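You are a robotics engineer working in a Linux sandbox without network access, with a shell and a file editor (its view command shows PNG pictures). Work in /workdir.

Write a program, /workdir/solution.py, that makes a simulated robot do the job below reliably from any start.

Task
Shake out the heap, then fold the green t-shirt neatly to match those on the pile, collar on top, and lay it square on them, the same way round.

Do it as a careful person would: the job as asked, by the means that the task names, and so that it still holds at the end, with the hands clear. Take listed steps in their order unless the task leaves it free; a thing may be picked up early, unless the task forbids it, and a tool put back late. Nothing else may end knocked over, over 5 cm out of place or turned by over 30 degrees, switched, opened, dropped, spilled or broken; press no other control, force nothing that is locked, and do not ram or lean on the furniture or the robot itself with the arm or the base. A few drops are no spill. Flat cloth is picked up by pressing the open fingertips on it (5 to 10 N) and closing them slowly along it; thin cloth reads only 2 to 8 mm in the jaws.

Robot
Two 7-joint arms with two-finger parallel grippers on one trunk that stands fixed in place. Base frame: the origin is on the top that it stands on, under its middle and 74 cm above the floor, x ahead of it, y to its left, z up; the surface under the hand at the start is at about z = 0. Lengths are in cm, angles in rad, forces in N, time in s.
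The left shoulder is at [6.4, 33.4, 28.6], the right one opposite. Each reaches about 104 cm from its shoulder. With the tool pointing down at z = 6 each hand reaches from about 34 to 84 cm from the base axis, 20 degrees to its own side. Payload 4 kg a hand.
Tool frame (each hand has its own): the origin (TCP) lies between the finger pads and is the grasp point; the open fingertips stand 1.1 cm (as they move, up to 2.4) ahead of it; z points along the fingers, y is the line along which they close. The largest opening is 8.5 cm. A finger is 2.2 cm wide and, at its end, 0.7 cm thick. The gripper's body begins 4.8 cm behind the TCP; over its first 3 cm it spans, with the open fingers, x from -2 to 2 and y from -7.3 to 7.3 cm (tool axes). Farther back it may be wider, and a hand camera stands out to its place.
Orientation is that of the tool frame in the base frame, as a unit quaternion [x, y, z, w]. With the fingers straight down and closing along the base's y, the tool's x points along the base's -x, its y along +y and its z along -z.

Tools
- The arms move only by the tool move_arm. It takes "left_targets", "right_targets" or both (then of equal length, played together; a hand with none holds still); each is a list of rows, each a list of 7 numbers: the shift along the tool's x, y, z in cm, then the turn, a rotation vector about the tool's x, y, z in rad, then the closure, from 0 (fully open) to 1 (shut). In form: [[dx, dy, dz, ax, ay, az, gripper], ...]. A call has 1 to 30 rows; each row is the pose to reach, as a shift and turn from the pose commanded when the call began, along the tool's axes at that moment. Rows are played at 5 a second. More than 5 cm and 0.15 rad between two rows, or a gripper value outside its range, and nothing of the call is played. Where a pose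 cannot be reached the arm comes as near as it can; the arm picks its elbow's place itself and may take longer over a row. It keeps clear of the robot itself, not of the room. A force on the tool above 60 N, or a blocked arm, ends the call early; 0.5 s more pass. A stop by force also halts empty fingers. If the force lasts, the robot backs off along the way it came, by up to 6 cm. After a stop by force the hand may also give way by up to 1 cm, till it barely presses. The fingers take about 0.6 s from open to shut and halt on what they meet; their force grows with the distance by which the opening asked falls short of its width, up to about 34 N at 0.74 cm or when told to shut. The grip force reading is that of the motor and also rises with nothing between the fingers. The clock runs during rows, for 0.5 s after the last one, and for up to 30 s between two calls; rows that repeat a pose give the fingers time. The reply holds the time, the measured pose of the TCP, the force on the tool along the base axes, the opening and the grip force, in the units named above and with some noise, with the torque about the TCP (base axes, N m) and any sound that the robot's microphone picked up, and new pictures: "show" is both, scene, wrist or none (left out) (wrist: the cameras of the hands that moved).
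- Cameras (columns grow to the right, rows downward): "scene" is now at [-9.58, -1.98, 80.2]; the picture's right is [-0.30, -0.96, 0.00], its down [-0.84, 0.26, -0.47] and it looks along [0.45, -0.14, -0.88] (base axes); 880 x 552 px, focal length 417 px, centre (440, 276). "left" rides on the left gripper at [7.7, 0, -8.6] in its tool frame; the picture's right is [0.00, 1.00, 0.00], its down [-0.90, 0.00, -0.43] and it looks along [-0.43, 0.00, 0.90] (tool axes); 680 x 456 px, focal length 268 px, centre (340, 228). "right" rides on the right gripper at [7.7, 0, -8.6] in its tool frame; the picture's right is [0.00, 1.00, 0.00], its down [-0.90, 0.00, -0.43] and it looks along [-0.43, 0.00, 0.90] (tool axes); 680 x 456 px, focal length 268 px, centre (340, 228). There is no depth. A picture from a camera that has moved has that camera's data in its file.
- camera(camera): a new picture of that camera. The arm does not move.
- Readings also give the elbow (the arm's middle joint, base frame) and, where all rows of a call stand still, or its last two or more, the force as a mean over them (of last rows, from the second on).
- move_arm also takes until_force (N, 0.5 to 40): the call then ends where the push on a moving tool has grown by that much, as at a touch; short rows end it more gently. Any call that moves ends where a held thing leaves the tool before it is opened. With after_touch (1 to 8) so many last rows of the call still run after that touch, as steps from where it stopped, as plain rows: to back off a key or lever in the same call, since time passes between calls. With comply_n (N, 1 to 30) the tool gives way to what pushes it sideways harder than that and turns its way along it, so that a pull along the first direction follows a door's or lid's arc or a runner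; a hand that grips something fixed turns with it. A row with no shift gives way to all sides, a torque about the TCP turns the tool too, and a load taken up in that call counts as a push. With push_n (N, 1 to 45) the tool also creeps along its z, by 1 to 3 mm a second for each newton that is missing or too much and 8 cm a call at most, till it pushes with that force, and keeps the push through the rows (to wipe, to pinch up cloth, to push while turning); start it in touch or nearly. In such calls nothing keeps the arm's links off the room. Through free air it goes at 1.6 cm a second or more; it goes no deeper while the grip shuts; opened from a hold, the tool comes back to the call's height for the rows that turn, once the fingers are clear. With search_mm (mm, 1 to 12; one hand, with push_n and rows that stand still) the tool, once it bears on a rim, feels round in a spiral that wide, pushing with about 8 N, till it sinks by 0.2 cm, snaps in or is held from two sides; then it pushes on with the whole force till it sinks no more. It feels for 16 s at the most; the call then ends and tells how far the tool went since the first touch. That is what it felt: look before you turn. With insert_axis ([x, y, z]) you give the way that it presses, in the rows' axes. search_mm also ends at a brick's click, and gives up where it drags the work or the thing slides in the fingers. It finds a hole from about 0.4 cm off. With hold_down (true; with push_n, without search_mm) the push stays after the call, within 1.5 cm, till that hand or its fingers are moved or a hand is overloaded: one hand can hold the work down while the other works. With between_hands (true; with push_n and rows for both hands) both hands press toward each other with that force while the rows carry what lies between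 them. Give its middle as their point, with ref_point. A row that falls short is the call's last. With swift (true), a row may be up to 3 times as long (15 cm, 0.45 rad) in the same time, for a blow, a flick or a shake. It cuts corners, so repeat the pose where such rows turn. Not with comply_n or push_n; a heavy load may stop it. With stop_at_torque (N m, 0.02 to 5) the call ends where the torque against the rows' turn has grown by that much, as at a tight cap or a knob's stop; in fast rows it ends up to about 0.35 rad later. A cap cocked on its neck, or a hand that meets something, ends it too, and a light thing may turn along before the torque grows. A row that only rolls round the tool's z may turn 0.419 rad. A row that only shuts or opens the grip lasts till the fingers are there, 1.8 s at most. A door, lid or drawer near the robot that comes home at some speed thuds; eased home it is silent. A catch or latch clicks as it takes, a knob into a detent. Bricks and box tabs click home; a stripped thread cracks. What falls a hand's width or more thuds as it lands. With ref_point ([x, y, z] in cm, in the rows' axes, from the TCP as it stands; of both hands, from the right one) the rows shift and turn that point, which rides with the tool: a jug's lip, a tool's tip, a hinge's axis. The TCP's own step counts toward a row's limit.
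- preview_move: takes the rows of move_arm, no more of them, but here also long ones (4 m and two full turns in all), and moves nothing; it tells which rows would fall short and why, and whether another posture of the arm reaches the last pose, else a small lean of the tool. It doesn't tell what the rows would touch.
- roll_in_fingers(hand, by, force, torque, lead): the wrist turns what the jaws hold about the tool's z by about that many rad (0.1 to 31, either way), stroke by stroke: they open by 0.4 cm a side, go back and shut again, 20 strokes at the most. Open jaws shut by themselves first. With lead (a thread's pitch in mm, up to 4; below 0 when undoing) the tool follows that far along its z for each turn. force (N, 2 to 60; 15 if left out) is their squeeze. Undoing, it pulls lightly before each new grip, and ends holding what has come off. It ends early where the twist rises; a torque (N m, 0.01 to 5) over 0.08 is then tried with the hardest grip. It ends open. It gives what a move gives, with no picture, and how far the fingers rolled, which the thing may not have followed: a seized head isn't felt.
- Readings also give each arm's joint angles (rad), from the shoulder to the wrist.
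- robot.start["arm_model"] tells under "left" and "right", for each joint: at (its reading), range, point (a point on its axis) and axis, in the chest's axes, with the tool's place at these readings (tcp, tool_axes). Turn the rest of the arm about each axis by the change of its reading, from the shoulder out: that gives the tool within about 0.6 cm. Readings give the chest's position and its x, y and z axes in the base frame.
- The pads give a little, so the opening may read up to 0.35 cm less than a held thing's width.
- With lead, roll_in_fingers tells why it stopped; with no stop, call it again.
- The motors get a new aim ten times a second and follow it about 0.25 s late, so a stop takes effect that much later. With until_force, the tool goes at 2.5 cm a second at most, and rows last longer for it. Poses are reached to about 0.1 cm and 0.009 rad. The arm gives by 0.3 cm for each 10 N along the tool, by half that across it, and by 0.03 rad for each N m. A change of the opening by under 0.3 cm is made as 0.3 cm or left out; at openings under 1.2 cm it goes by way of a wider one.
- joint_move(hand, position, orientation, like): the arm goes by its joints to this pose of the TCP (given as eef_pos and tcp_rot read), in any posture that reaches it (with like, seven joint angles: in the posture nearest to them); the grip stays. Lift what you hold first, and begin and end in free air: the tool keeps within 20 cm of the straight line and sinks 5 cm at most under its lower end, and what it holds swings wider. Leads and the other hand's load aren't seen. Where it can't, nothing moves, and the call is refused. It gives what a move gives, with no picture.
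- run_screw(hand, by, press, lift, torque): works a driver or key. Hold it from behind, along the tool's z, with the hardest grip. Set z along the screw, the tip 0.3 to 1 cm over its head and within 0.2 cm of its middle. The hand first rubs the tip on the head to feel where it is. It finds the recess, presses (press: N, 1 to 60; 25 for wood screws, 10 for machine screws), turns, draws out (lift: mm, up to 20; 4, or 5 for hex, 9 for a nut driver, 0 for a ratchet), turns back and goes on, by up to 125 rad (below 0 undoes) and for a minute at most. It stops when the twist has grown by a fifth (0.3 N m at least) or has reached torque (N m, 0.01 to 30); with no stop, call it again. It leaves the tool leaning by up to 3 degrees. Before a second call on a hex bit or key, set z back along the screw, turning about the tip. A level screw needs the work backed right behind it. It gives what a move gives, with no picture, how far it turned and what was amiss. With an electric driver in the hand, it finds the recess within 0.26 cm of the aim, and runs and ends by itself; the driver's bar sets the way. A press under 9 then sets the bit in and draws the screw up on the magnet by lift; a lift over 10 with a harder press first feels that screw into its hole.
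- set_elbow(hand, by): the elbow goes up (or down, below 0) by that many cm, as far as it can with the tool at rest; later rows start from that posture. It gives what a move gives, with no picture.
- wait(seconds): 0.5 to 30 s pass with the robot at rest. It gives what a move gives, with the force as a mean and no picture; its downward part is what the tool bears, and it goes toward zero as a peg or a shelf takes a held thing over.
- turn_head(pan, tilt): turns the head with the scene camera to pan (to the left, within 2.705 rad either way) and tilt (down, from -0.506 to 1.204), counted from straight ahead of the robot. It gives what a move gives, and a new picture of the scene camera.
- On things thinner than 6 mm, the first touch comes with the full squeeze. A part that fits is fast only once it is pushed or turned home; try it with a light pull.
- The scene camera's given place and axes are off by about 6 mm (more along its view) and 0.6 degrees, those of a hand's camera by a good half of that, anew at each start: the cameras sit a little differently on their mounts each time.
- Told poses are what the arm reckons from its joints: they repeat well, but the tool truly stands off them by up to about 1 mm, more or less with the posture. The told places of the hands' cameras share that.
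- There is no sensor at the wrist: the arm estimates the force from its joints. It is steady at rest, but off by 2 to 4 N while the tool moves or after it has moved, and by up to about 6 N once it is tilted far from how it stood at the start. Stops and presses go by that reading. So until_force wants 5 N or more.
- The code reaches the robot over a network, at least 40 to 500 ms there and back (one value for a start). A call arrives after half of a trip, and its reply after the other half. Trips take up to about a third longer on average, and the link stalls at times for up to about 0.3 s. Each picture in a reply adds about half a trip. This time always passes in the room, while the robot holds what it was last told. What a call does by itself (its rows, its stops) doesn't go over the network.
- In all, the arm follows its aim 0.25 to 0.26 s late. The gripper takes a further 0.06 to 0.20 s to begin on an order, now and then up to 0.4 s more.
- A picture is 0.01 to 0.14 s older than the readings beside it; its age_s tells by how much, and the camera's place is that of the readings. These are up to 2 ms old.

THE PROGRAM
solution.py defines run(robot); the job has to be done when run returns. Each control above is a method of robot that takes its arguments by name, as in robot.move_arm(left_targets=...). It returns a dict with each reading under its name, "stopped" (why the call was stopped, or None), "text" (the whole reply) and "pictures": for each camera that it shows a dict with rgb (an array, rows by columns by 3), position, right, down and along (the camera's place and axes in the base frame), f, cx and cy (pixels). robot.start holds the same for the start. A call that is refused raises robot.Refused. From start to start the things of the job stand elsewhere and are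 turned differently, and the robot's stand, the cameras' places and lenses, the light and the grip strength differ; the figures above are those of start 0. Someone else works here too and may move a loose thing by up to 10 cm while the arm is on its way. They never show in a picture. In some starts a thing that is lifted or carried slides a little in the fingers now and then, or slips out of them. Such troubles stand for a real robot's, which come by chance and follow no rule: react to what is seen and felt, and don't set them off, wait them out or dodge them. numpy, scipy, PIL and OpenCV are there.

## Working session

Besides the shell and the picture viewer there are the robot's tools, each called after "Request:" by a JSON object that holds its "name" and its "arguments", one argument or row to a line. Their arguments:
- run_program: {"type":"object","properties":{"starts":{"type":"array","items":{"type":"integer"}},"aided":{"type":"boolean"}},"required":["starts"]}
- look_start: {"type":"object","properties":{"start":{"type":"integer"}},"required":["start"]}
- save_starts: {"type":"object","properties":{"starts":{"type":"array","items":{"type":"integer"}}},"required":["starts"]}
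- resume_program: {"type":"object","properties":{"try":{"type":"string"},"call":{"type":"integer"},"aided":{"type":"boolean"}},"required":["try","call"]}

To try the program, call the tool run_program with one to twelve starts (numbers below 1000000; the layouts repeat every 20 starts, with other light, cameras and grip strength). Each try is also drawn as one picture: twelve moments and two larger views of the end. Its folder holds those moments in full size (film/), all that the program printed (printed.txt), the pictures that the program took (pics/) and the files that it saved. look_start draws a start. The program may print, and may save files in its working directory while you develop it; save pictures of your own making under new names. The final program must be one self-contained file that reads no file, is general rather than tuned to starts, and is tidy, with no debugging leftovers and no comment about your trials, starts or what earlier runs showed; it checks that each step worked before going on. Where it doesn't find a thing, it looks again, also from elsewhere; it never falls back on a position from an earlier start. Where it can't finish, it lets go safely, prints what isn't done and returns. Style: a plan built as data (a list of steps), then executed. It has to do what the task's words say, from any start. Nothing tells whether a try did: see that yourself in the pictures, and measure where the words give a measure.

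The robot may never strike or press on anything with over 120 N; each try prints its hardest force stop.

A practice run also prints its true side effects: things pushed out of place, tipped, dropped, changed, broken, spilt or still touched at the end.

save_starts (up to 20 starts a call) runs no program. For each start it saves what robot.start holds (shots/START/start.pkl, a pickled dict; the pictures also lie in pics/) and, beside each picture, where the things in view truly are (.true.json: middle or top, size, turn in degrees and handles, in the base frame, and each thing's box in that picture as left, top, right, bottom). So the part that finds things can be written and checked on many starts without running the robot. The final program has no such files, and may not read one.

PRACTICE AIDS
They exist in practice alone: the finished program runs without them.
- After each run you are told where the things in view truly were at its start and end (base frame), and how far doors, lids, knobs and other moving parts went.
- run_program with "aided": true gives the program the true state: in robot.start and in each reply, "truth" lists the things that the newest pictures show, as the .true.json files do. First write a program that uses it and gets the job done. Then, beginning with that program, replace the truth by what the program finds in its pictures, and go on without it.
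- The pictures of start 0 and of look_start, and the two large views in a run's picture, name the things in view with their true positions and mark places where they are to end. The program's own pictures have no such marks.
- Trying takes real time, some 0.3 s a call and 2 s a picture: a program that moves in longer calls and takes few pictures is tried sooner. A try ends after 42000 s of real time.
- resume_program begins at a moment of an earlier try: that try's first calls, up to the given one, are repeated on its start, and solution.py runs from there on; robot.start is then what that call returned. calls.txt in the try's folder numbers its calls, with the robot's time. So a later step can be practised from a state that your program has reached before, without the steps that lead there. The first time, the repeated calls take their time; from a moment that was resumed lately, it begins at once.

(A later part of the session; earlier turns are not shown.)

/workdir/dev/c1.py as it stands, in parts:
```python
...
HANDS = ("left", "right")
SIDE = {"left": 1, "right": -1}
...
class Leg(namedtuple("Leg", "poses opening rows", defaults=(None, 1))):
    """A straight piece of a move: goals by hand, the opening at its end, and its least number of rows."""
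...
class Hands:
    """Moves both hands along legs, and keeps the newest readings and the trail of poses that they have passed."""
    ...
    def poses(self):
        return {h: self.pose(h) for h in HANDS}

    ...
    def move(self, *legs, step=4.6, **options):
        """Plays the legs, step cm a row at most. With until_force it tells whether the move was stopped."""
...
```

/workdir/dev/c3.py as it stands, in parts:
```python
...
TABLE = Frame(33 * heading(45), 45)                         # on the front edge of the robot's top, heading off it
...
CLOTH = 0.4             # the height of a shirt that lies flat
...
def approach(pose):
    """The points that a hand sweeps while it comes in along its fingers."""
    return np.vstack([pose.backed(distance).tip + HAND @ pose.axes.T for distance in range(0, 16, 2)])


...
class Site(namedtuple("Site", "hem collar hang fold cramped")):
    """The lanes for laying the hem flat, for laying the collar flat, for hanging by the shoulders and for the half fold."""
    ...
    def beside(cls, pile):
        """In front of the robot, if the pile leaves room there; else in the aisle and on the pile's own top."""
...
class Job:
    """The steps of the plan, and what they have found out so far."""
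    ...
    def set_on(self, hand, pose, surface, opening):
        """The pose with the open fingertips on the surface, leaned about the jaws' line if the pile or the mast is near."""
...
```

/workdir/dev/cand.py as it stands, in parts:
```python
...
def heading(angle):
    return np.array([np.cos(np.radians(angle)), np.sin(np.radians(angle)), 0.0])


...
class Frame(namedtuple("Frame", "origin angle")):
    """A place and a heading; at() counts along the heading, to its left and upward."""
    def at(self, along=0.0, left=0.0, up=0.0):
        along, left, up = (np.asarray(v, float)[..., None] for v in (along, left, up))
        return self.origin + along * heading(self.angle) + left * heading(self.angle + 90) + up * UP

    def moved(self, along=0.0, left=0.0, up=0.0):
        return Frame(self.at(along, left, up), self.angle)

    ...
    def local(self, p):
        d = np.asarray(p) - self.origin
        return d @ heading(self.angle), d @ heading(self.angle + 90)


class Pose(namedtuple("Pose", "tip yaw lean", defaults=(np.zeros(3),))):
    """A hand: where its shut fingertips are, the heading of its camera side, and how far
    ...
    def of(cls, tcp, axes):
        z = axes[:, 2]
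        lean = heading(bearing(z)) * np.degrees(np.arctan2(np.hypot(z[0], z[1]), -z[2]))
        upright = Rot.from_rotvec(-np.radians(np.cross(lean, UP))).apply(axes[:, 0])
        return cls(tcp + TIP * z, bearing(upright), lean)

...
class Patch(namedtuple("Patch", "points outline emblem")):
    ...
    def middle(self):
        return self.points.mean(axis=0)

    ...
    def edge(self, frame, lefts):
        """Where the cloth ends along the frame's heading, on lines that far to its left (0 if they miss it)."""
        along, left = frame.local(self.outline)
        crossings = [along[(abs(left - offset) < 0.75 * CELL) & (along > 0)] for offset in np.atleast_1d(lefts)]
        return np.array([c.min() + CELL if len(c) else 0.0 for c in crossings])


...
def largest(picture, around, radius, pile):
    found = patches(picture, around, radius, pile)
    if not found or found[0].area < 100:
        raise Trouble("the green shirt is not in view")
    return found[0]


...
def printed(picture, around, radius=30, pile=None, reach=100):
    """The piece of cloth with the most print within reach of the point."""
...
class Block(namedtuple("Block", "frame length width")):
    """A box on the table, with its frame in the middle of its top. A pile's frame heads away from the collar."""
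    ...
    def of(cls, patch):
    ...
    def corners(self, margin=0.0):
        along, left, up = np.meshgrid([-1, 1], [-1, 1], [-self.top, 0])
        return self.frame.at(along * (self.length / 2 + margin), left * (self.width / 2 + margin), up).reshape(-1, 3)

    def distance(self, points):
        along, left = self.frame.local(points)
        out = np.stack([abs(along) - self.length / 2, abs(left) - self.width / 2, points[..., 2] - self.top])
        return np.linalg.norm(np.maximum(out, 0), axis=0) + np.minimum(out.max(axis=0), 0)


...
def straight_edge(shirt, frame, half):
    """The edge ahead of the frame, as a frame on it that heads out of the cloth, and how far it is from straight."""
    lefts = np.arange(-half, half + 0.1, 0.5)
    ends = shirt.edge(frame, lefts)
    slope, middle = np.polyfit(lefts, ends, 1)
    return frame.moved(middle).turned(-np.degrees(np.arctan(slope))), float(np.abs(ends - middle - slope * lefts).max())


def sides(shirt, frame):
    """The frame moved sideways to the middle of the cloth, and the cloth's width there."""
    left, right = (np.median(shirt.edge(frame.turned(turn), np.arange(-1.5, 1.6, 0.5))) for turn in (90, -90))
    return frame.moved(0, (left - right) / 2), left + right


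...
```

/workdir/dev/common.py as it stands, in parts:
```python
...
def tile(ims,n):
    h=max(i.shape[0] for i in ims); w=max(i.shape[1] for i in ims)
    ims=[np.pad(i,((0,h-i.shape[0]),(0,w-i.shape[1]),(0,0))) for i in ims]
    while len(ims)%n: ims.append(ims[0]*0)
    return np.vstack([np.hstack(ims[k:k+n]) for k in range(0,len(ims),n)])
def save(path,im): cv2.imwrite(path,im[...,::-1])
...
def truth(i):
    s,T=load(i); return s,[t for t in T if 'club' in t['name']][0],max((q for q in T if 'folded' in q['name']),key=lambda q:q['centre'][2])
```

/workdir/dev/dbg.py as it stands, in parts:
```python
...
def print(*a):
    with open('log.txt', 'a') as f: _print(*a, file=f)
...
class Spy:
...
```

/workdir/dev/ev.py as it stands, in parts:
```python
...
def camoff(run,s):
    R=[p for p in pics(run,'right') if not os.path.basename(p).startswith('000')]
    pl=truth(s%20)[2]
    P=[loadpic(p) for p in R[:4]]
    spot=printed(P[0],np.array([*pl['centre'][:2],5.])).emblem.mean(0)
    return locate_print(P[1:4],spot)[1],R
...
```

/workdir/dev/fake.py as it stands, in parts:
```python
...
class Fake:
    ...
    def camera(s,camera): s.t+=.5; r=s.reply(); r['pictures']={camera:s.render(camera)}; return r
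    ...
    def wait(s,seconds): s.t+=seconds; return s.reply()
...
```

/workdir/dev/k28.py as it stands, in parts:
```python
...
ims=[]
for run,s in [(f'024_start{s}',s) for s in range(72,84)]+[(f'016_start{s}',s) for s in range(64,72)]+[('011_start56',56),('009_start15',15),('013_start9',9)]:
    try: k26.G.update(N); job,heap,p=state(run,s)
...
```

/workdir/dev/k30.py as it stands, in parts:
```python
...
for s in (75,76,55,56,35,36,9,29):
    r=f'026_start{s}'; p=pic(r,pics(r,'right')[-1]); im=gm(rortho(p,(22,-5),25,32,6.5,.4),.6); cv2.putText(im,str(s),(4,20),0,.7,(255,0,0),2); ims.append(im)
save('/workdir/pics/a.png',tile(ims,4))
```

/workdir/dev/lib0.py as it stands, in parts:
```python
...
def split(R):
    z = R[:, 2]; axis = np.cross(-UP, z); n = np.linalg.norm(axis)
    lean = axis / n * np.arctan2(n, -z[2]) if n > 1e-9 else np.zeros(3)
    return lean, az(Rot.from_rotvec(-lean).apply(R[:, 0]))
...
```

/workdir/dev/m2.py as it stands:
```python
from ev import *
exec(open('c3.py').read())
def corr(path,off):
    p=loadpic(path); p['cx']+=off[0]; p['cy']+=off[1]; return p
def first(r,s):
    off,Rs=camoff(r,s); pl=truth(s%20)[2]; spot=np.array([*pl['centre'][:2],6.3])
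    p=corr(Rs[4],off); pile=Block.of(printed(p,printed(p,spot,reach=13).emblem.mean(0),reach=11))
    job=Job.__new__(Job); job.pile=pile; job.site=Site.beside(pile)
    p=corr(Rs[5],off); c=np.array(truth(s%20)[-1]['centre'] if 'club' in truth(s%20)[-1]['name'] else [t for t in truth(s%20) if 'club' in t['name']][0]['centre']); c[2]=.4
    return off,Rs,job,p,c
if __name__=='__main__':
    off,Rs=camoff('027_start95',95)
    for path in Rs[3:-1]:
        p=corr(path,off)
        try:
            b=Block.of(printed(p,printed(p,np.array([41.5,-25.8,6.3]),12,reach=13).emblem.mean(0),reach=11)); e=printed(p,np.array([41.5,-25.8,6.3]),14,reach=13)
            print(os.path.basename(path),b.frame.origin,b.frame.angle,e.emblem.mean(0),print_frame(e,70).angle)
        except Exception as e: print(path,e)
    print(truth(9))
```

View /workdir/pics/a.png

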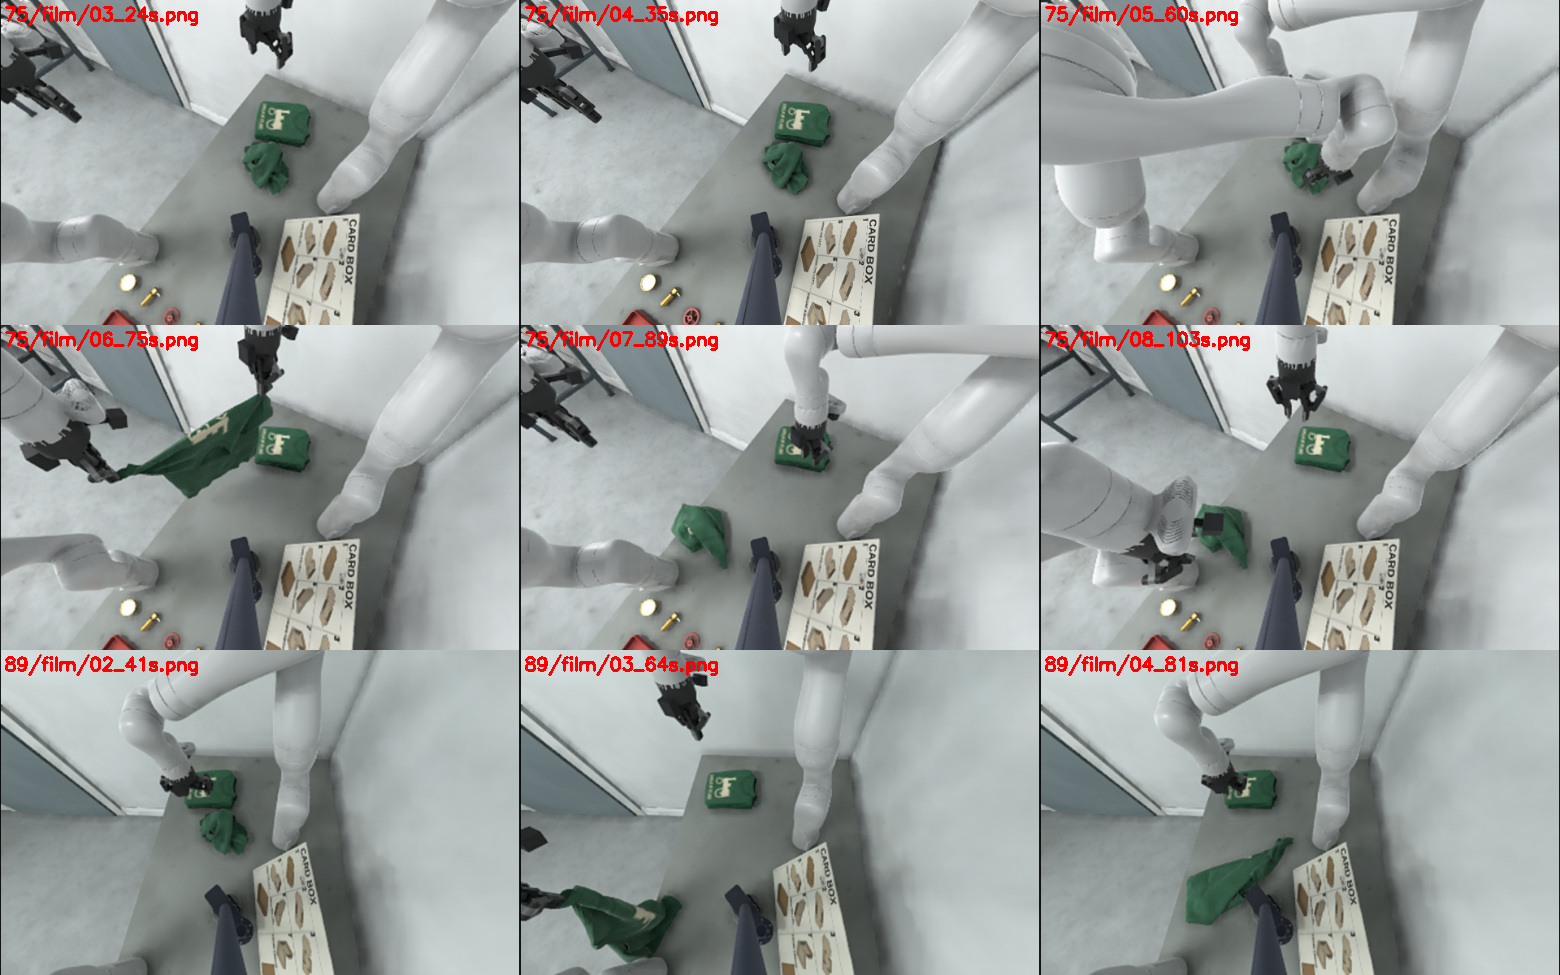

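```bash
cd /workdir/dev; cat > r5.py <<'E'

def run(robot):
    np.set_printoptions(precision=2, suppress=True, legacy="1.25")
    s = robot.start
    print("START", s["text"]); print([t for t in s.get("truth") or [] if "club" in t["name"]])
    spy = Spy(robot); hands = Hands(spy)
    spy.wait(seconds=0.5)
    for c in ("left", "right", "scene"): spy.camera(camera=c)
    P = hands.poses(); d = P["left"].tip - P["right"].tip; half = np.linalg.norm(d) / 2; d /= 2 * half
    print("half", half)
    goal = {h: P[h]._replace(tip=P[h].tip + SIDE[h] * (23.4 - half) * d) for h in HANDS}
    hands.move(Leg(goal), step=0.5, until_force=5.0, show="both")
    print(hands.readings["text"])
    spy.wait(seconds=0.5)
    for c in ("left", "right", "scene"): spy.camera(camera=c)
E
cat c1.py c2.py c3.py c4.py dbg.py r5.py > /workdir/solution.py
```

```text
(no output)
```

Request:
{"name": "resume_program", "arguments": {
  "try": "027_start89",
  "call": 23,
  "aided": true
}}

```text
start 89: the program crashed; ended at 59 s after 0 calls; force stops 0; side effects: ts shirt is still touched; picture: runs/028_start89/film.png
truly, at the start (base frame, cm): green club t-shirt middle [25.0, -17.0, 3.4], its own corners (two of the hem, then the upper outer ends) [[28.7, -9.9, 0.1], [25.8, -16.5, 0.1], [14.1, -15.6, 0.1], [34.3, -16.6, 0.1]], the middle of its top edge [18.2, -23.0, 0.8], 20% lying open; folded green t-shirt middle [43.7, -25.0, 5.2], turned 141.0 degrees; folded green t-shirt middle [43.1, -26.2, 3.1], turned 142.0 degrees; folded green t-shirt middle [43.8, -25.9, 1.0], turned 139.0 degrees
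truly, at the end (base frame, cm): green club t-shirt middle [30.4, 0.8, 32.8], its own corners (two of the hem, then the upper outer ends) [[34.9, -2.9, 16.8], [28.5, 2.0, 27.4], [21.2, 20.3, 38.1], [40.0, -14.6, 36.2]], the middle of its top edge [29.5, 0.3, 25.6], 20% lying open; folded green t-shirt middle [43.7, -25.0, 5.2], turned 141.0 degrees; folded green t-shirt middle [43.1, -26.2, 3.1], turned 142.0 degrees; folded green t-shirt middle [43.8, -25.9, 1.0], turned 139.0 degrees
Traceback (most recent call last):
  File "solution.py", line 956, in run
    spy.wait(seconds=0.5)
    ~~~~~~~~^^^^^^^^^^^^^
  File "solution.py", line 928, in call
    if s.t > V["limit"] and tag == "shake_out/pinch/travel": raise SystemError("time")
             ^
NameError: name 'V' is not defined
```

```bash
cd /workdir/dev; cat c1.py c2.py c3.py c4.py > /workdir/solution.py; d=$(ls -d ../runs/028*); echo $d; cat $d/log.txt | cut -c1-420; ls $d/pics
```

```text
../runs/028_start89
START t: 58.5
left_eef_pos: [21.2, 20.32, 40.13]
left_tcp_rot: [0.844, -0.536, 0.001, -0.001]
left_force: [0.4, -3.9, -1.2]
left_torque: [0.49, -0.07, -0.05]
left_width: 0.33
left_grip_force: 22.7
left_joint angles: [1.286, -0.321, 0.367, 1.794, 0.117, 1.648, 0.204]
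left_elbow: [2.9, 45.7, 68.6]
right_eef_pos: [38.6, -16.96, 40.08]
right_tcp_rot: [0.843, -0.538, 0.003, -0.003]
right_force: [-2.5, 0.8, -1.0]
right_torque: [0.06, -0.25, 0.07]
right_width: 0.33
right_grip_force: 22.6
right_joint angles: [0.562, 0.108, 0.122, 1.442, -0.01, 1.585, -1.578]
right_elbow: [10.21, -31.01, 70.4]
left joints allow a turn about the tool's z of: [4.014, -3.665]
right joints allow a turn about the tool's z of: [1.396, -4.712]
chest position: [-0.0, 0.01, 28.59]
chest axes: [[1.0, 0.0, 0.0], [0.0, 1.0, 0.0], [0.0, 0.0, 1.0]]
head pan, tilt: [-0.74, 1.059]
[{'name': 'green club t-shirt', 'centre': [30.6, 0.9, 32.8], 'corners': [[19.7, 19.7, 36.6], [39.2, -17.3, 37.0], [40.5, -16.0, 34.4], [20.7, 21.7, 38.2]], 'top_z': 40.4, 'own_corners': [[35.0, -2.7, 16.9], [29.3, 2.4, 27.3], [21.2, 20.3, 38.1], [40.0, -14.5, 36.4]], 'lies_open': 0.21, 'neck': [30.6, 0.8, 25.5]}]ls: cannot access '../runs/028_start89/pics': No such file or directory
```

```bash
cd /workdir/dev; sed -i '1i V = dict(limit=1e9)' r5.py; cat c1.py c2.py c3.py c4.py dbg.py r5.py > /workdir/solution.py
```

```text
(no output)
```

Request:
{"name": "resume_program", "arguments": {
  "try": "027_start89",
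  "call": 23,
  "aided": true
}}

```text
start 89: the program ran to its end; ended at 65 s after 9 calls; force stops 0; side effects: ts shirt is still touched; picture: runs/029_start89/film.png
truly, at the start (base frame, cm): green club t-shirt middle [25.0, -17.0, 3.4], its own corners (two of the hem, then the upper outer ends) [[28.7, -9.9, 0.1], [25.8, -16.5, 0.1], [14.1, -15.6, 0.1], [34.3, -16.6, 0.1]], the middle of its top edge [18.2, -23.0, 0.8], 20% lying open; folded green t-shirt middle [43.7, -25.0, 5.2], turned 141.0 degrees; folded green t-shirt middle [43.1, -26.2, 3.1], turned 142.0 degrees; folded green t-shirt middle [43.8, -25.9, 1.0], turned 139.0 degrees
truly, at the end (base frame, cm): green club t-shirt middle [31.8, -0.7, 30.5], its own corners (two of the hem, then the upper outer ends) [[39.6, -14.3, 13.4], [26.5, 12.3, 12.0], [20.4, 22.1, 38.2], [41.2, -17.3, 35.3]], the middle of its top edge [31.1, 0.9, 28.0], 15% lying open; folded green t-shirt middle [43.7, -25.0, 5.2], turned 141.0 degrees; folded green t-shirt middle [43.1, -26.2, 3.1], turned 142.0 degrees; folded green t-shirt middle [43.8, -25.9, 1.0], turned 139.0 degrees
```

```bash
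cd /workdir/dev; cat c1.py c2.py c3.py c4.py > /workdir/solution.py; d=$(ls -d ../runs/029*); echo $d; tail -n +22 $d/log.txt | cut -c1-260; ls $d/pics; python3 - <<'E'
from ev import *
import glob
ims=[]
for f in sorted(glob.glob('/workdir/runs/029*/pics/*.png')):
    im=cv2.cvtColor(cv2.imread(f),cv2.COLOR_BGR2RGB); im=cv2.resize(im,(520,340)); cv2.putText(im,os.path.basename(f),(4,20),0,.6,(255,0,0),2); ims.append(im)
save('/workdir/pics/a.png',tile(ims,3))
E
```

```text
../runs/029_start89
head pan, tilt: [-0.74, 1.059]
[{'name': 'green club t-shirt', 'centre': [30.6, 0.9, 32.8], 'corners': [[19.7, 19.7, 36.6], [39.2, -17.3, 37.0], [40.5, -16.0, 34.4], [20.7, 21.7, 38.2]], 'top_z': 40.4, 'own_corners': [[35.0, -2.7, 16.9], [29.3, 2.4, 27.3], [21.2, 20.3, 38.1], [40.0, -14.5, 
#1  wait rows= t=59.7 real=21  
    T [30.3, 0.7, 32.7] [[34.4, -3.1, 16.7], [28.9, 1.9, 26.5], [21.3, 20.2, 38.1], [39.9, -14.6, 36.1]] [29.5, 0.2, 25.5] 0.2
    P [43.7, -25.0, 5.2] 141.0
#2  camera rows= t=None real=29 PIC 
    T [30.4, 0.8, 32.7] [[34.9, -2.9, 16.7], [29.1, 1.9, 26.5], [21.3, 20.3, 38.1], [39.9, -14.6, 36.1]] [29.7, 0.3, 25.5] 0.2
    P [43.7, -25.0, 5.2] 141.0
#3  camera rows= t=None real=35 PIC 
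    T [30.3, 0.7, 32.7] [[34.8, -3.0, 16.7], [28.9, 1.9, 26.5], [21.3, 20.3, 38.1], [39.9, -14.6, 36.1]] [29.5, 0.2, 25.5] 0.2
    P [43.7, -25.0, 5.2] 141.0
#4  camera rows= t=None real=42 PIC 
    T [30.4, 0.7, 32.7] [[34.8, -3.0, 16.7], [29.0, 1.9, 26.6], [21.3, 20.3, 38.1], [39.9, -14.6, 36.1]] [29.6, 0.2, 25.5] 0.2
    P [43.7, -25.0, 5.2] 141.0
half 20.571857509582088
#5  move_arm rows=6 t=62.6 real=117 PIC stopped in row 6 (right hand): the force on the tool changed by as much as was asked; the commanded pose now lies on the row's line, as far along as the tool got 
    l p=[20.41, 22.02, 40.16] F=[0.4, -2.2, -2.2] w=0.33 g=22.3 q=[1.3, -0.37, 0.36, 1.82, 0.13, 1.67, 0.19] 
    r p=[39.36, -18.75, 39.97] F=[-2.7, 4.8, 0.2] w=0.33 g=23.3 q=[0.52, 0.11, 0.14, 1.45, -0.02, 1.58, -1.52]
    T [31.8, -0.6, 30.5] [[40.8, -13.5, 13.4], [27.1, 12.4, 12.0], [20.4, 22.1, 38.2], [41.1, -17.3, 35.1]] [31.0, 0.9, 28.0] 0.16
    P [43.7, -25.0, 5.2] 141.0
t: 62.6
left_eef_pos: [20.41, 22.02, 40.16]
left_tcp_rot: [0.844, -0.536, 0.001, 0.0]
left_force: [0.4, -2.2, -2.2]
left_torque: [-0.18, -0.19, -0.08]
left_width: 0.33
left_grip_force: 22.3
left_joint angles: [1.297, -0.374, 0.365, 1.819, 0.133, 1.67, 0.19]
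left_elbow: [2.49, 47.71, 67.9]
right_eef_pos: [39.36, -18.75, 39.97]
right_tcp_rot: [0.843, -0.538, 0.002, -0.003]
right_force: [-2.7, 4.8, 0.2]
right_torque: [-0.11, -0.25, 0.1]
right_width: 0.33
right_grip_force: 23.3
right_joint angles: [0.524, 0.106, 0.143, 1.449, -0.016, 1.58, -1.517]
right_elbow: [10.18, -31.21, 70.41]
left joints allow a turn about the tool's z of: [4.014, -4.887]
right joints allow a turn about the tool's z of: [1.571, -4.538]
chest position: [-0.0, 0.01, 28.59]
chest axes: [[1.0, 0.0, 0.0], [0.0, 1.0, 0.0], [0.0, 0.0, 1.0]]
head pan, tilt: [-0.74, 1.059]
stopped in row 6 (right hand): the force on the tool changed by as much as was asked; the commanded pose now lies on the row's line, as far along as the tool got
#6  wait rows= t=64.0 real=145  
    T [31.8, -0.7, 30.5] [[39.7, -14.2, 13.4], [26.4, 12.3, 12.0], [20.4, 22.1, 38.2], [41.1, -17.3, 35.3]] [31.1, 0.9, 28.0] 0.15
    P [43.7, -25.0, 5.2] 141.0
#7  camera rows= t=None real=148 PIC 
    T [31.8, -0.7, 30.5] [[39.9, -14.2, 13.4], [26.5, 12.3, 12.0], [20.4, 22.1, 38.2], [41.2, -17.3, 35.3]] [31.0, 0.9, 28.0] 0.15
    P [43.7, -25.0, 5.2] 141.0
#8  camera rows= t=None real=154 PIC 
    T [31.8, -0.7, 30.5] [[39.6, -14.3, 13.4], [26.4, 12.3, 12.0], [20.4, 22.1, 38.2], [41.2, -17.3, 35.3]] [31.1, 0.9, 28.0] 0.15
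    P [43.7, -25.0, 5.2] 141.0
#9  camera rows= t=None real=163 PIC 
    T [31.8, -0.7, 30.5] [[39.6, -14.3, 13.4], [26.5, 12.3, 12.0], [20.4, 22.1, 38.2], [41.1, -17.3, 35.2]] [31.1, 0.9, 28.0] 0.15
    P [43.7, -25.0, 5.2] 141.0
035_left.json
035_left.png
036_right.json
036_right.png
038_scene.json
038_scene.png
039_left.json
039_left.png
039_right.json
039_right.png
039_scene.json
039_scene.png
041_left.json
041_left.png
042_right.json
042_right.png
043_scene.json
043_scene.png
```

View /workdir/pics/a.png

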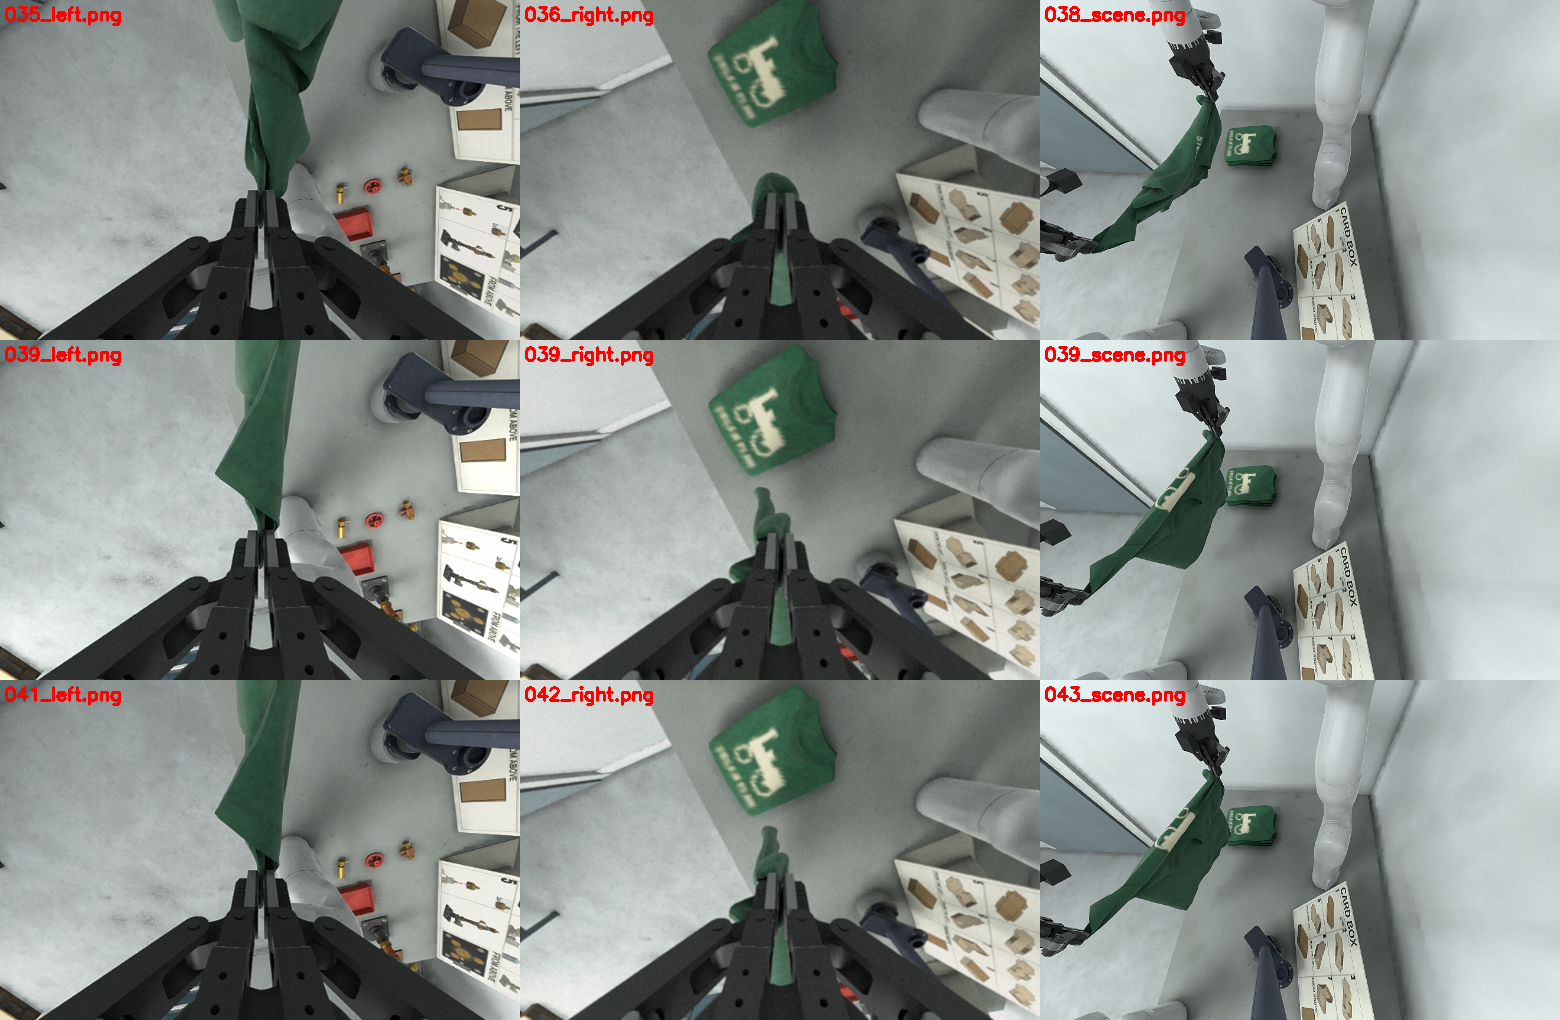

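```bash
cd /workdir/runs; echo "--- stop texts"; cat */log.txt | grep '^#' | grep -o 'stopped in row.*' | sed 's/row [0-9]*/row N/; s/(left hand)\|(right hand)//' | cut -c1-150 | sort | uniq -c | sort -rn | head; echo "--- losses"; for f in */log.txt */printed.txt; do if grep -q "too little\|left the\|slipp\|leaves the" $f; then echo "$f FAULT=$(grep -c FAULT $f) $(grep -m2 'too little\|left the\|slipp\|leaves the' $f | cut -c1-110 | tr '\n' '|')"; fi; done; echo "--- empty widths";  cat */log.txt | grep -A1 "feel_pile move_arm" | grep -o "w=0[^ ]*" | sort | uniq -c
cd ../dev; cat > m4.py <<'E'
from ev import *
import glob
rows=[]
for f in sorted(glob.glob('/workdir/runs/0[12][2-9]*/log.txt')):
    r=f.split('/')[-2]
    try: L=log(r)
    except Exception as e: continue
    I=[i for i,e in enumerate(L) if e['tag']=='shake_out/stretch']
    if not I: continue
    i=I[0]; a,b=L[i-1],L[i]
    if not all(k in e for e in(a,b) for k in 'lr'): continue
    d=b['l']['p']-b['r']['p']; H=np.linalg.norm(d)/2; d/=2*H
    T=lambda e:(e['r']['F']-e['l']['F'])@d/2
    s=''
    if 'k' in a and 'k' in b:
        s='slide %.1f %.1f hemz %s'%(*[((b['k'][j]-b[h]['p'])-(a['k'][j]-a[h]['p']))@d*sg for j,h,sg in((2,'l',-1),(3,'r',1))],a['k'][:2,2])
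    rows.append((H,f"{r} L{int(r.split('start')[1])%20} half {H:.1f} T {T(a):.1f}->{T(b):.1f} w {a['l']['w']} {a['r']['w']} g {a['l']['g']} {a['r']['g']} {s}"))
print(len(rows),np.percentile([h for h,_ in rows],[0,5,25,50,75,95]))
for h,t in sorted(rows):
    if int(t.split(' L')[1].split()[0]) not in (4,8) or h<22: print(t)
E
python3 m4.py
```

```text
--- stop texts
    154 stopped in row N : the force on the tool changed by as much as was asked; the commanded pose now lies on the row's line, as far along as the tool got 
      7 stopped in row N : the held thing left the tool; the commanded pose is now the measured one 
      2 stopped in row N : the arm was blocked; the commanded pose is now the measured one 
      2 stopped in row N : the arm was blocked (hand on the other arm); the commanded pose is now the measured one 
      1 stopped in row N : the force on the tool passed its limit at 89 N (the readings are from after the stop) (hand on the other arm); the commanded pose i
      1 stopped in row N : the force on the tool passed its limit at 62 N (the readings are from after the stop) (hand on the other arm); the commanded pose i
      1 stopped in row N : the force on the tool passed its limit at 60 N (the readings are from after the stop); the commanded pose is now the measured one 
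      1 stopped in row N : the force on the tool passed its limit at 124 N (the readings are from after the stop); the commanded pose is now the measured one 
--- losses
004_start14/log.txt FAULT=0 [stretch] t=33.1 real=687 stop=stopped in row 21 (left hand): the held thing left the tool; the commanded pose|    ! stopped in row 21 (left hand): the held thing left the tool; the commanded pose is now the measured one|
004_start9/log.txt FAULT=0 [stretch] t=34.7 real=479 stop=stopped in row 16 (right hand): the held thing left the tool; the commanded pos|    ! stopped in row 16 (right hand): the held thing left the tool; the commanded pose is now the measured one|
012_start0/log.txt FAULT=0 #80 pat move_arm rows=3 t=251.8 real=4010  stopped in row 3 (right hand): the held thing left the tool; the co|<run_path>.Trouble: stopped in row 3 (right hand): the held thing left the tool; the commanded pose is now the|
012_start10/log.txt FAULT=1 #72 shake_out move_arm rows=10 t=273.5 real=4593  stopped in row 10 (right hand): the held thing left the tool|Could not shake out the heap: stopped in row 10 (right hand): the held thing left the tool; the commanded pose|
012_start2/log.txt FAULT=0 #78 pat move_arm rows=3 t=238.4 real=3877  stopped in row 3 (right hand): the held thing left the tool; the co|<run_path>.Trouble: stopped in row 3 (right hand): the held thing left the tool; the commanded pose is now the|
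012_start9/log.txt FAULT=1 #75 shake_out move_arm rows=11 t=243.6 real=4164  stopped in row 11 (left hand): the held thing left the tool;|Could not shake out the heap: stopped in row 11 (left hand): the held thing left the tool; the commanded pose |
019_start328/log.txt FAULT=0 Could not take it by its side: too little cloth is in the left hand.|
027_start89/printed.txt FAULT=0 Could not shake out the heap: too little cloth is in the right hand.|
--- empty widths
    152 w=0.0
64 [21.1 22.1 23.1 23.4 23.4 24. ]
018_start208 L8 half 21.1 T -1.3->0.4 w 0.29 0.23 g 36.9 36.9 slide -0.1 0.1 hemz [5.3 9.3]
026_start36 L16 half 21.7 T 1.1->3.8 w 0.39 0.39 g 28.0 44.0 slide -0.1 0.6 hemz [12.5 11.7]
026_start56 L16 half 22.0 T 1.5->4.2 w 0.48 0.45 g 20.1 20.0 slide -0.0 0.8 hemz [12.2 11.7]
026_start35 L15 half 22.0 T 1.4->4.3 w 0.4 0.33 g 22.0 35.2 slide 0.0 0.4 hemz [12.4 11.1]
026_start29 L9 half 22.2 T 0.3->2.9 w 0.22 0.41 g 14.3 29.0 slide 0.3 -0.1 hemz [14.1 23. ]
026_start55 L15 half 22.3 T 0.7->2.7 w 0.29 0.36 g 40.9 40.4 slide -0.0 0.6 hemz [12.5 10.2]
012_start3 L3 half 22.4 T 0.9->3.3 w 0.44 0.48 g 21.0 20.6 slide 0.0 0.1 hemz [10.3  9.8]
026_start75 L15 half 22.4 T -0.0->1.9 w 0.44 0.4 g 7.7 5.5 slide -0.0 1.7 hemz [12.  10.7]
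026_start76 L16 half 22.4 T 1.1->3.7 w 0.35 0.35 g 10.7 9.6 slide 0.0 1.8 hemz [12.3 10.2]
026_start9 L9 half 23.0 T 0.9->3.8 w 0.29 0.36 g 3.4 20.2 slide 1.1 0.1 hemz [12.7  8.7]
013_start9 L9 half 23.1 T 0.9->3.7 w 0.29 0.29 g 5.3 19.9 slide 0.4 0.1 hemz [13.7 17.1]
013_start10 L10 half 23.1 T -0.5->-0.1 w 0.23 0.29 g 8.0 11.3 slide 0.2 0.4 hemz [5.8 9. ]
012_start9 L9 half 23.1 T 0.4->3.5 w 0.25 0.29 g 16.9 19.8 slide 0.4 0.1 hemz [12.4  8.4]
013_start14 L14 half 23.3 T 0.2->3.1 w 0.25 0.28 g 16.9 15.5 slide 0.4 0.4 hemz [9.4 8.1]
013_start5 L5 half 23.4 T 0.4->-0.3 w 0.36 0.23 g 4.0 15.6 slide -0.0 0.4 hemz [5.2 7.4]
013_start11 L11 half 23.4 T 0.4->1.6 w 0.4 0.28 g 34.8 5.7 slide 0.1 0.5 hemz [5.8 9.3]
013_start6 L6 half 23.4 T 1.9->2.2 w 0.27 0.27 g 28.5 4.1 slide -0.1 0.7 hemz [5.6 8.1]
013_start2 L2 half 23.4 T 0.4->0.5 w 0.29 0.31 g 3.1 3.6 slide 0.0 0.0 hemz [9.6 8.3]
013_start3 L3 half 23.4 T 0.4->1.6 w 0.31 0.27 g 21.1 6.0 slide 0.0 0.4 hemz [5.6 8.6]
013_start1 L1 half 23.4 T 0.0->0.5 w 0.23 0.29 g 28.7 4.4 slide 0.1 0.5 hemz [5.3 6.9]
013_start0 L0 half 23.4 T 0.3->1.1 w 0.29 0.32 g 12.1 6.1 slide -0.0 0.0 hemz [5.4 7.1]
012_start5 L5 half 23.9 T -0.0->0.2 w 0.27 0.32 g 4.6 5.8 slide 0.1 0.0 hemz [5.4 8.6]
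012_start0 L0 half 23.9 T 0.2->2.4 w 0.26 0.29 g 14.9 9.6 slide 0.1 0.6 hemz [5.5 8.5]
012_start2 L2 half 23.9 T -0.6->1.9 w 0.29 0.24 g 9.3 25.4 slide 0.0 0.7 hemz [5.5 8.3]
012_start7 L7 half 24.0 T 0.1->0.0 w 0.28 0.24 g 41.1 41.4 slide -0.0 0.1 hemz [5.9 9.8]
012_start10 L10 half 24.0 T 0.6->1.7 w 0.23 0.23 g 7.1 13.0 slide 0.1 0.5 hemz [5.7 9.4]
012_start1 L1 half 24.0 T 0.0->1.9 w 0.23 0.29 g 30.2 12.8 slide 0.1 0.4 hemz [5.6 8.1]
012_start6 L6 half 24.0 T 0.9->3.5 w 0.32 0.27 g 28.9 4.6 slide -0.0 0.5 hemz [5.6 8.3]
012_start11 L11 half 24.0 T 1.0->2.1 w 0.4 0.32 g 20.6 6.0 slide -0.0 -0.1 hemz [10.3 10.1]
```

```bash
cd /workdir/dev; cat > m5.py <<'E'
from m2 import *
def truthp(s): return truth(s%20)[2]
def setup(r,s):
    off,Rs=camoff(r,s); pl=truthp(s); spot=np.array([*pl['centre'][:2],6.3])
    p=corr(Rs[4],off); pile=Block.of(printed(p,printed(p,spot,reach=13).emblem.mean(0),reach=11))
    job=Job.__new__(Job); job.pile=pile; job.site=Site.beside(pile); return off,Rs,job
if __name__=='__main__':
  R=[(f'024_start{s}',s) for s in range(72,84) if s!=75]+[(f'016_start{s}',s) for s in (65,66,67,69,70,71)]+[('027_start95',95),('027_start96',96)]+[(f'026_start{s}',s) for s in (75,76,55,56,35,36,9,29)]
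  for r,s in sorted(R,key=lambda x:x[1]%20):
    off,Rs,job=setup(r,s); pile=job.pile; room=(pile.corners()@heading(-45)).min()
    laid=job.site.hem.frame; lane=job.site.collar; spot=laid.at(-3,0,CLOTH)
    shirt=largest(corr(Rs[6],off),spot,36,pile); hem,bow=straight_edge(shirt,Frame(shirt.middle,laid.angle),9); middle,width=sides(shirt,hem.moved(-5)); half=width/2-2.8
    P={h:Pose(middle.at(shirt.edge(middle,SIDE[h]*half)[0]-3.5,SIDE[h]*half),middle.angle+lane.cameras[h]) for h in HANDS}
    q=job.set_on('right',P['right'],0,3.2)
    print(r,f"L{s%20} room {room:.1f} hem at {laid.local(hem.origin)[0]:.1f} left {laid.local(middle.origin)[1]:.1f} bow {bow:.1f} w {width:.1f} pinch {q.tip[:2]} lean {np.linalg.norm(q.lean):.0f} clear {pile.distance(approach(q)).min():.1f} leftcorner table {TABLE.local(middle.at(5,width/2))[0]:.1f}")
E
python3 m5.py; cat > m6.py <<'E'
from ev import *
import glob
for tag in('shake_out','spread','halve'):
  out=[]
  for f in sorted(glob.glob('/workdir/runs/01[2-9]*/log.txt')):
    r=f.split('/')[-2]
    try: L=log(r)
    except Exception as e: continue
    I=[i for i,e in enumerate(L) if e['tag']==tag+'/stretch']
    if not I: continue
    i=I[0]; a,b=L[i-1],L[i]
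    if not all(k in e for e in(a,b) for k in 'lr'): continue
    d=b['l']['p']-b['r']['p']; H=np.linalg.norm(d)/2; d/=2*H; H0=np.linalg.norm(a['l']['p']-a['r']['p'])/2
    T=lambda e:(e['r']['F']-e['l']['F'])@d/2
    if tag!='shake_out' or int(r.split('start')[1])%20 in(4,8): out.append(f"{H-H0:.1f}:{T(a):.1f}>{T(b):.1f}")
  print(tag,' '.join(out))
E
python3 m6.py
```

```text
024_start80 L0 room 44.3 hem at 2.2 left -3.5 bow 0.3 w 31.9 pinch [ 36.7 -15.2] lean 0 clear 2.7 leftcorner table -2.9
024_start81 L1 room 40.7 hem at 7.0 left 0.2 bow 0.3 w 32.1 pinch [40.3 -9.5] lean 0 clear 2.7 leftcorner table 2.8
024_start82 L2 room 39.4 hem at 7.6 left 0.7 bow 0.4 w 31.8 pinch [40.6 -8.7] lean 0 clear 4.8 leftcorner table 3.5
024_start83 L3 room 34.5 hem at 7.3 left 0.6 bow 0.4 w 31.7 pinch [37.1 -5.7] lean 0 clear 7.6 leftcorner table 2.8
016_start65 L5 room 38.6 hem at 6.9 left 1.8 bow 0.3 w 31.9 pinch [39.9 -7.4] lean 0 clear 2.7 leftcorner table 2.0
016_start66 L6 room 38.7 hem at 6.6 left 1.1 bow 0.3 w 31.8 pinch [39.7 -8.3] lean 0 clear 3.8 leftcorner table 1.9
016_start67 L7 room 43.5 hem at 7.4 left 0.3 bow 0.4 w 31.9 pinch [40.6 -9.2] lean 0 clear 2.7 leftcorner table 3.5
016_start69 L9 room 37.2 hem at 7.0 left 1.7 bow 0.2 w 31.8 pinch [38.2 -6.9] lean 0 clear 2.7 leftcorner table 3.5
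026_start9 L9 room 37.0 hem at 2.9 left -4.5 bow 0.2 w 31.0 pinch [ 36.6 -13.8] lean 0 clear -0.5 leftcorner table -2.8
026_start29 L9 room 37.2 hem at 2.4 left -4.8 bow 0.2 w 31.9 pinch [ 36.  -15.1] lean 0 clear -0.5 leftcorner table -3.4
016_start70 L10 room 43.9 hem at 6.8 left 1.5 bow 0.3 w 31.9 pinch [40.2 -8. ] lean 0 clear 3.0 leftcorner table 2.0
016_start71 L11 room 44.8 hem at 6.6 left 1.2 bow 0.2 w 31.5 pinch [40.  -8.1] lean 0 clear 4.9 leftcorner table 1.5
024_start72 L12 room 37.2 hem at 7.4 left 0.4 bow 0.4 w 31.8 pinch [39.2 -7.8] lean 0 clear 2.7 leftcorner table 2.8
024_start73 L13 room 40.5 hem at 7.1 left 0.4 bow 0.1 w 32.2 pinch [40.6 -9.3] lean 0 clear 3.3 leftcorner table 3.2
024_start74 L14 room 36.7 hem at 7.2 left 1.4 bow 0.3 w 32.7 pinch [38.9 -6.8] lean 0 clear 7.0 leftcorner table 3.8
027_start95 L15 room 34.8 hem at 3.4 left -4.8 bow 0.2 w 32.1 pinch [ 33. -14.] lean 0 clear -0.5 leftcorner table -1.9
026_start75 L15 room 35.0 hem at 1.4 left -4.2 bow 0.2 w 32.0 pinch [ 33.4 -13.5] lean 0 clear -0.4 leftcorner table -3.7
026_start55 L15 room 34.6 hem at 1.7 left -4.5 bow 0.2 w 32.6 pinch [ 33.1 -13.8] lean 0 clear -0.5 leftcorner table -3.7
026_start35 L15 room 34.8 hem at 1.7 left -3.9 bow 0.2 w 32.5 pinch [ 34.1 -12.8] lean 0 clear -0.3 leftcorner table -3.5
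024_start76 L16 room 36.6 hem at 7.6 left 2.3 bow 0.2 w 30.6 pinch [37.5 -5.2] lean 0 clear 2.7 leftcorner table 4.3
027_start96 L16 room 36.3 hem at 2.9 left -4.7 bow 0.2 w 31.4 pinch [ 35.1 -14.2] lean 0 clear -0.5 leftcorner table -2.7
026_start76 L16 room 36.5 hem at 2.4 left -4.3 bow 0.3 w 31.9 pinch [ 35.3 -14.2] lean 0 clear -0.5 leftcorner table -3.3
026_start56 L16 room 36.5 hem at 1.4 left -3.7 bow 0.3 w 31.6 pinch [ 35.3 -13.3] lean 0 clear 0.1 leftcorner table -4.5
026_start36 L16 room 36.7 hem at 1.7 left -3.7 bow 0.2 w 31.7 pinch [ 35.4 -13.6] lean 0 clear 0.0 leftcorner table -3.8
024_start77 L17 room 41.5 hem at 3.2 left -2.6 bow 0.2 w 31.7 pinch [ 37.9 -13.5] lean 0 clear 2.7 leftcorner table -2.1
024_start78 L18 room 38.4 hem at 6.9 left 1.4 bow 0.2 w 32.1 pinch [39.9 -7.7] lean 0 clear 3.0 leftcorner table 2.2
024_start79 L19 room 31.4 hem at 6.3 left 2.2 bow 0.2 w 30.2 pinch [33.6 -3.2] lean 0 clear 2.7 leftcorner table 2.8
shake_out 3.6:1.0>3.5 3.5:1.8>2.3 2.3:0.4>0.6 2.7:0.3>1.7 2.7:1.3>4.3 2.8:0.3>1.2 3.0:0.3>1.5 2.9:1.8>3.2 2.9:0.5>0.1 2.9:-0.4>0.7 2.8:1.2>1.6 2.9:0.5>2.0 2.7:1.0>4.2 2.9:0.3>1.4 2.9:-0.6>2.8 2.9:0.1>0.9 2.9:0.7>2.1 0.6:-1.3>0.4 2.9:1.5>2.0 2.4:-0.1>1.9 2.8:0.4>-0.1 2.8:0.5>3.4 2.9:0.6>2.2 2.8:-0.5>0.4 2.8:1.3>3.4 3.0:-0.2>2.8 2.2:0.8>3.7 2.8:-0.1>3.0 2.3:-0.2>2.1 3.0:0.1>3.3 2.7:-0.3>2.5 2.9:1.6>1.4 2.7:1.1>3.2 2.8:1.7>4.4 2.8:0.8>2.6 2.7:-1.0>2.9
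spread 1.2:-0.3>2.2 1.1:-0.1>2.8 0.9:0.6>2.9 1.0:0.7>2.8 1.2:1.1>2.3 1.1:-1.1>1.8 1.1:-1.5>1.8 1.0:0.8>2.1 1.1:-0.5>0.9 1.2:1.0>2.1 1.0:0.3>2.4 1.2:0.3>3.0 1.0:0.0>3.1 1.1:0.1>1.9 1.2:1.3>3.2 1.2:-0.9>1.4 1.0:0.2>2.2 1.2:0.8>2.2 1.2:-1.3>3.0 1.1:-2.0>0.1 1.1:1.0>2.8 1.1:0.6>3.4 1.1:-0.2>1.7 1.1:-0.1>2.8 1.1:-0.3>2.9 1.1:-0.2>2.3 1.3:2.5>4.2 1.0:-0.6>1.4 1.1:-0.7>1.7 1.1:0.0>1.6 1.1:0.1>1.9 1.1:0.1>2.6 1.2:-0.2>1.9 1.3:-1.8>1.1 1.2:-0.4>1.7 1.0:1.5>2.9 1.2:-1.3>0.3 1.3:1.1>3.1 1.3:-0.4>1.9 1.0:0.2>2.1 1.2:0.8>2.5 1.1:0.3>2.7 1.2:-0.2>2.4 1.2:0.4>2.3 1.1:0.0>2.1 1.1:-0.1>3.1 1.2:-0.9>0.4 0.8:-0.8>0.3 1.2:0.3>2.0 1.2:-1.4>1.0 1.2:0.1>2.9 1.2:0.4>1.7 1.1:0.8>2.5 1.2:1.8>5.4 1.2:-0.9>2.0
halve 1.7:-0.1>3.0 1.5:-0.7>2.1 1.3:0.3>0.3 0.5:-0.5>-0.8 2.4:1.7>0.5 2.3:-0.3>2.1 1.7:-1.5>1.0 1.3:1.3>3.8 1.3:-0.1>2.9 2.3:0.3>2.8 1.9:-0.6>3.6 1.2:-0.3>1.4 1.2:-1.2>1.8 1.3:0.9>2.4 1.1:0.9>0.1 1.0:-0.2>2.8 1.2:0.5>4.1 1.4:-0.7>2.4 1.4:-1.1>0.2 1.2:1.4>3.3 1.2:-0.2>1.7 1.3:-0.5>1.1 1.2:0.5>2.0 1.2:1.7>2.9 1.3:-0.2>0.4 1.1:1.2>2.2 1.4:0.1>1.0 1.3:0.3>0.8 1.2:0.3>1.4 1.2:0.1>1.2 1.1:-0.2>1.4 1.2:-0.7>1.1 1.3:-1.4>-0.1 1.1:1.3>1.1 1.2:0.6>1.5 1.3:0.1>-0.2 1.4:1.2>2.6 1.2:-0.1>1.8 1.2:-0.7>0.3 1.2:-0.0>1.8 1.1:-1.0>0.5 1.2:-0.9>0.9 1.1:0.9>2.9 1.2:0.2>1.5 1.2:2.2>2.0 1.2:-0.6>1.2 1.2:-0.8>0.6 1.1:0.6>1.6 1.2:-1.2>-0.9 1.4:1.0>2.3 1.4:0.1>2.3 1.1:-0.9>2.1 1.1:0.5>2.1 1.2:-1.6>-0.1
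```

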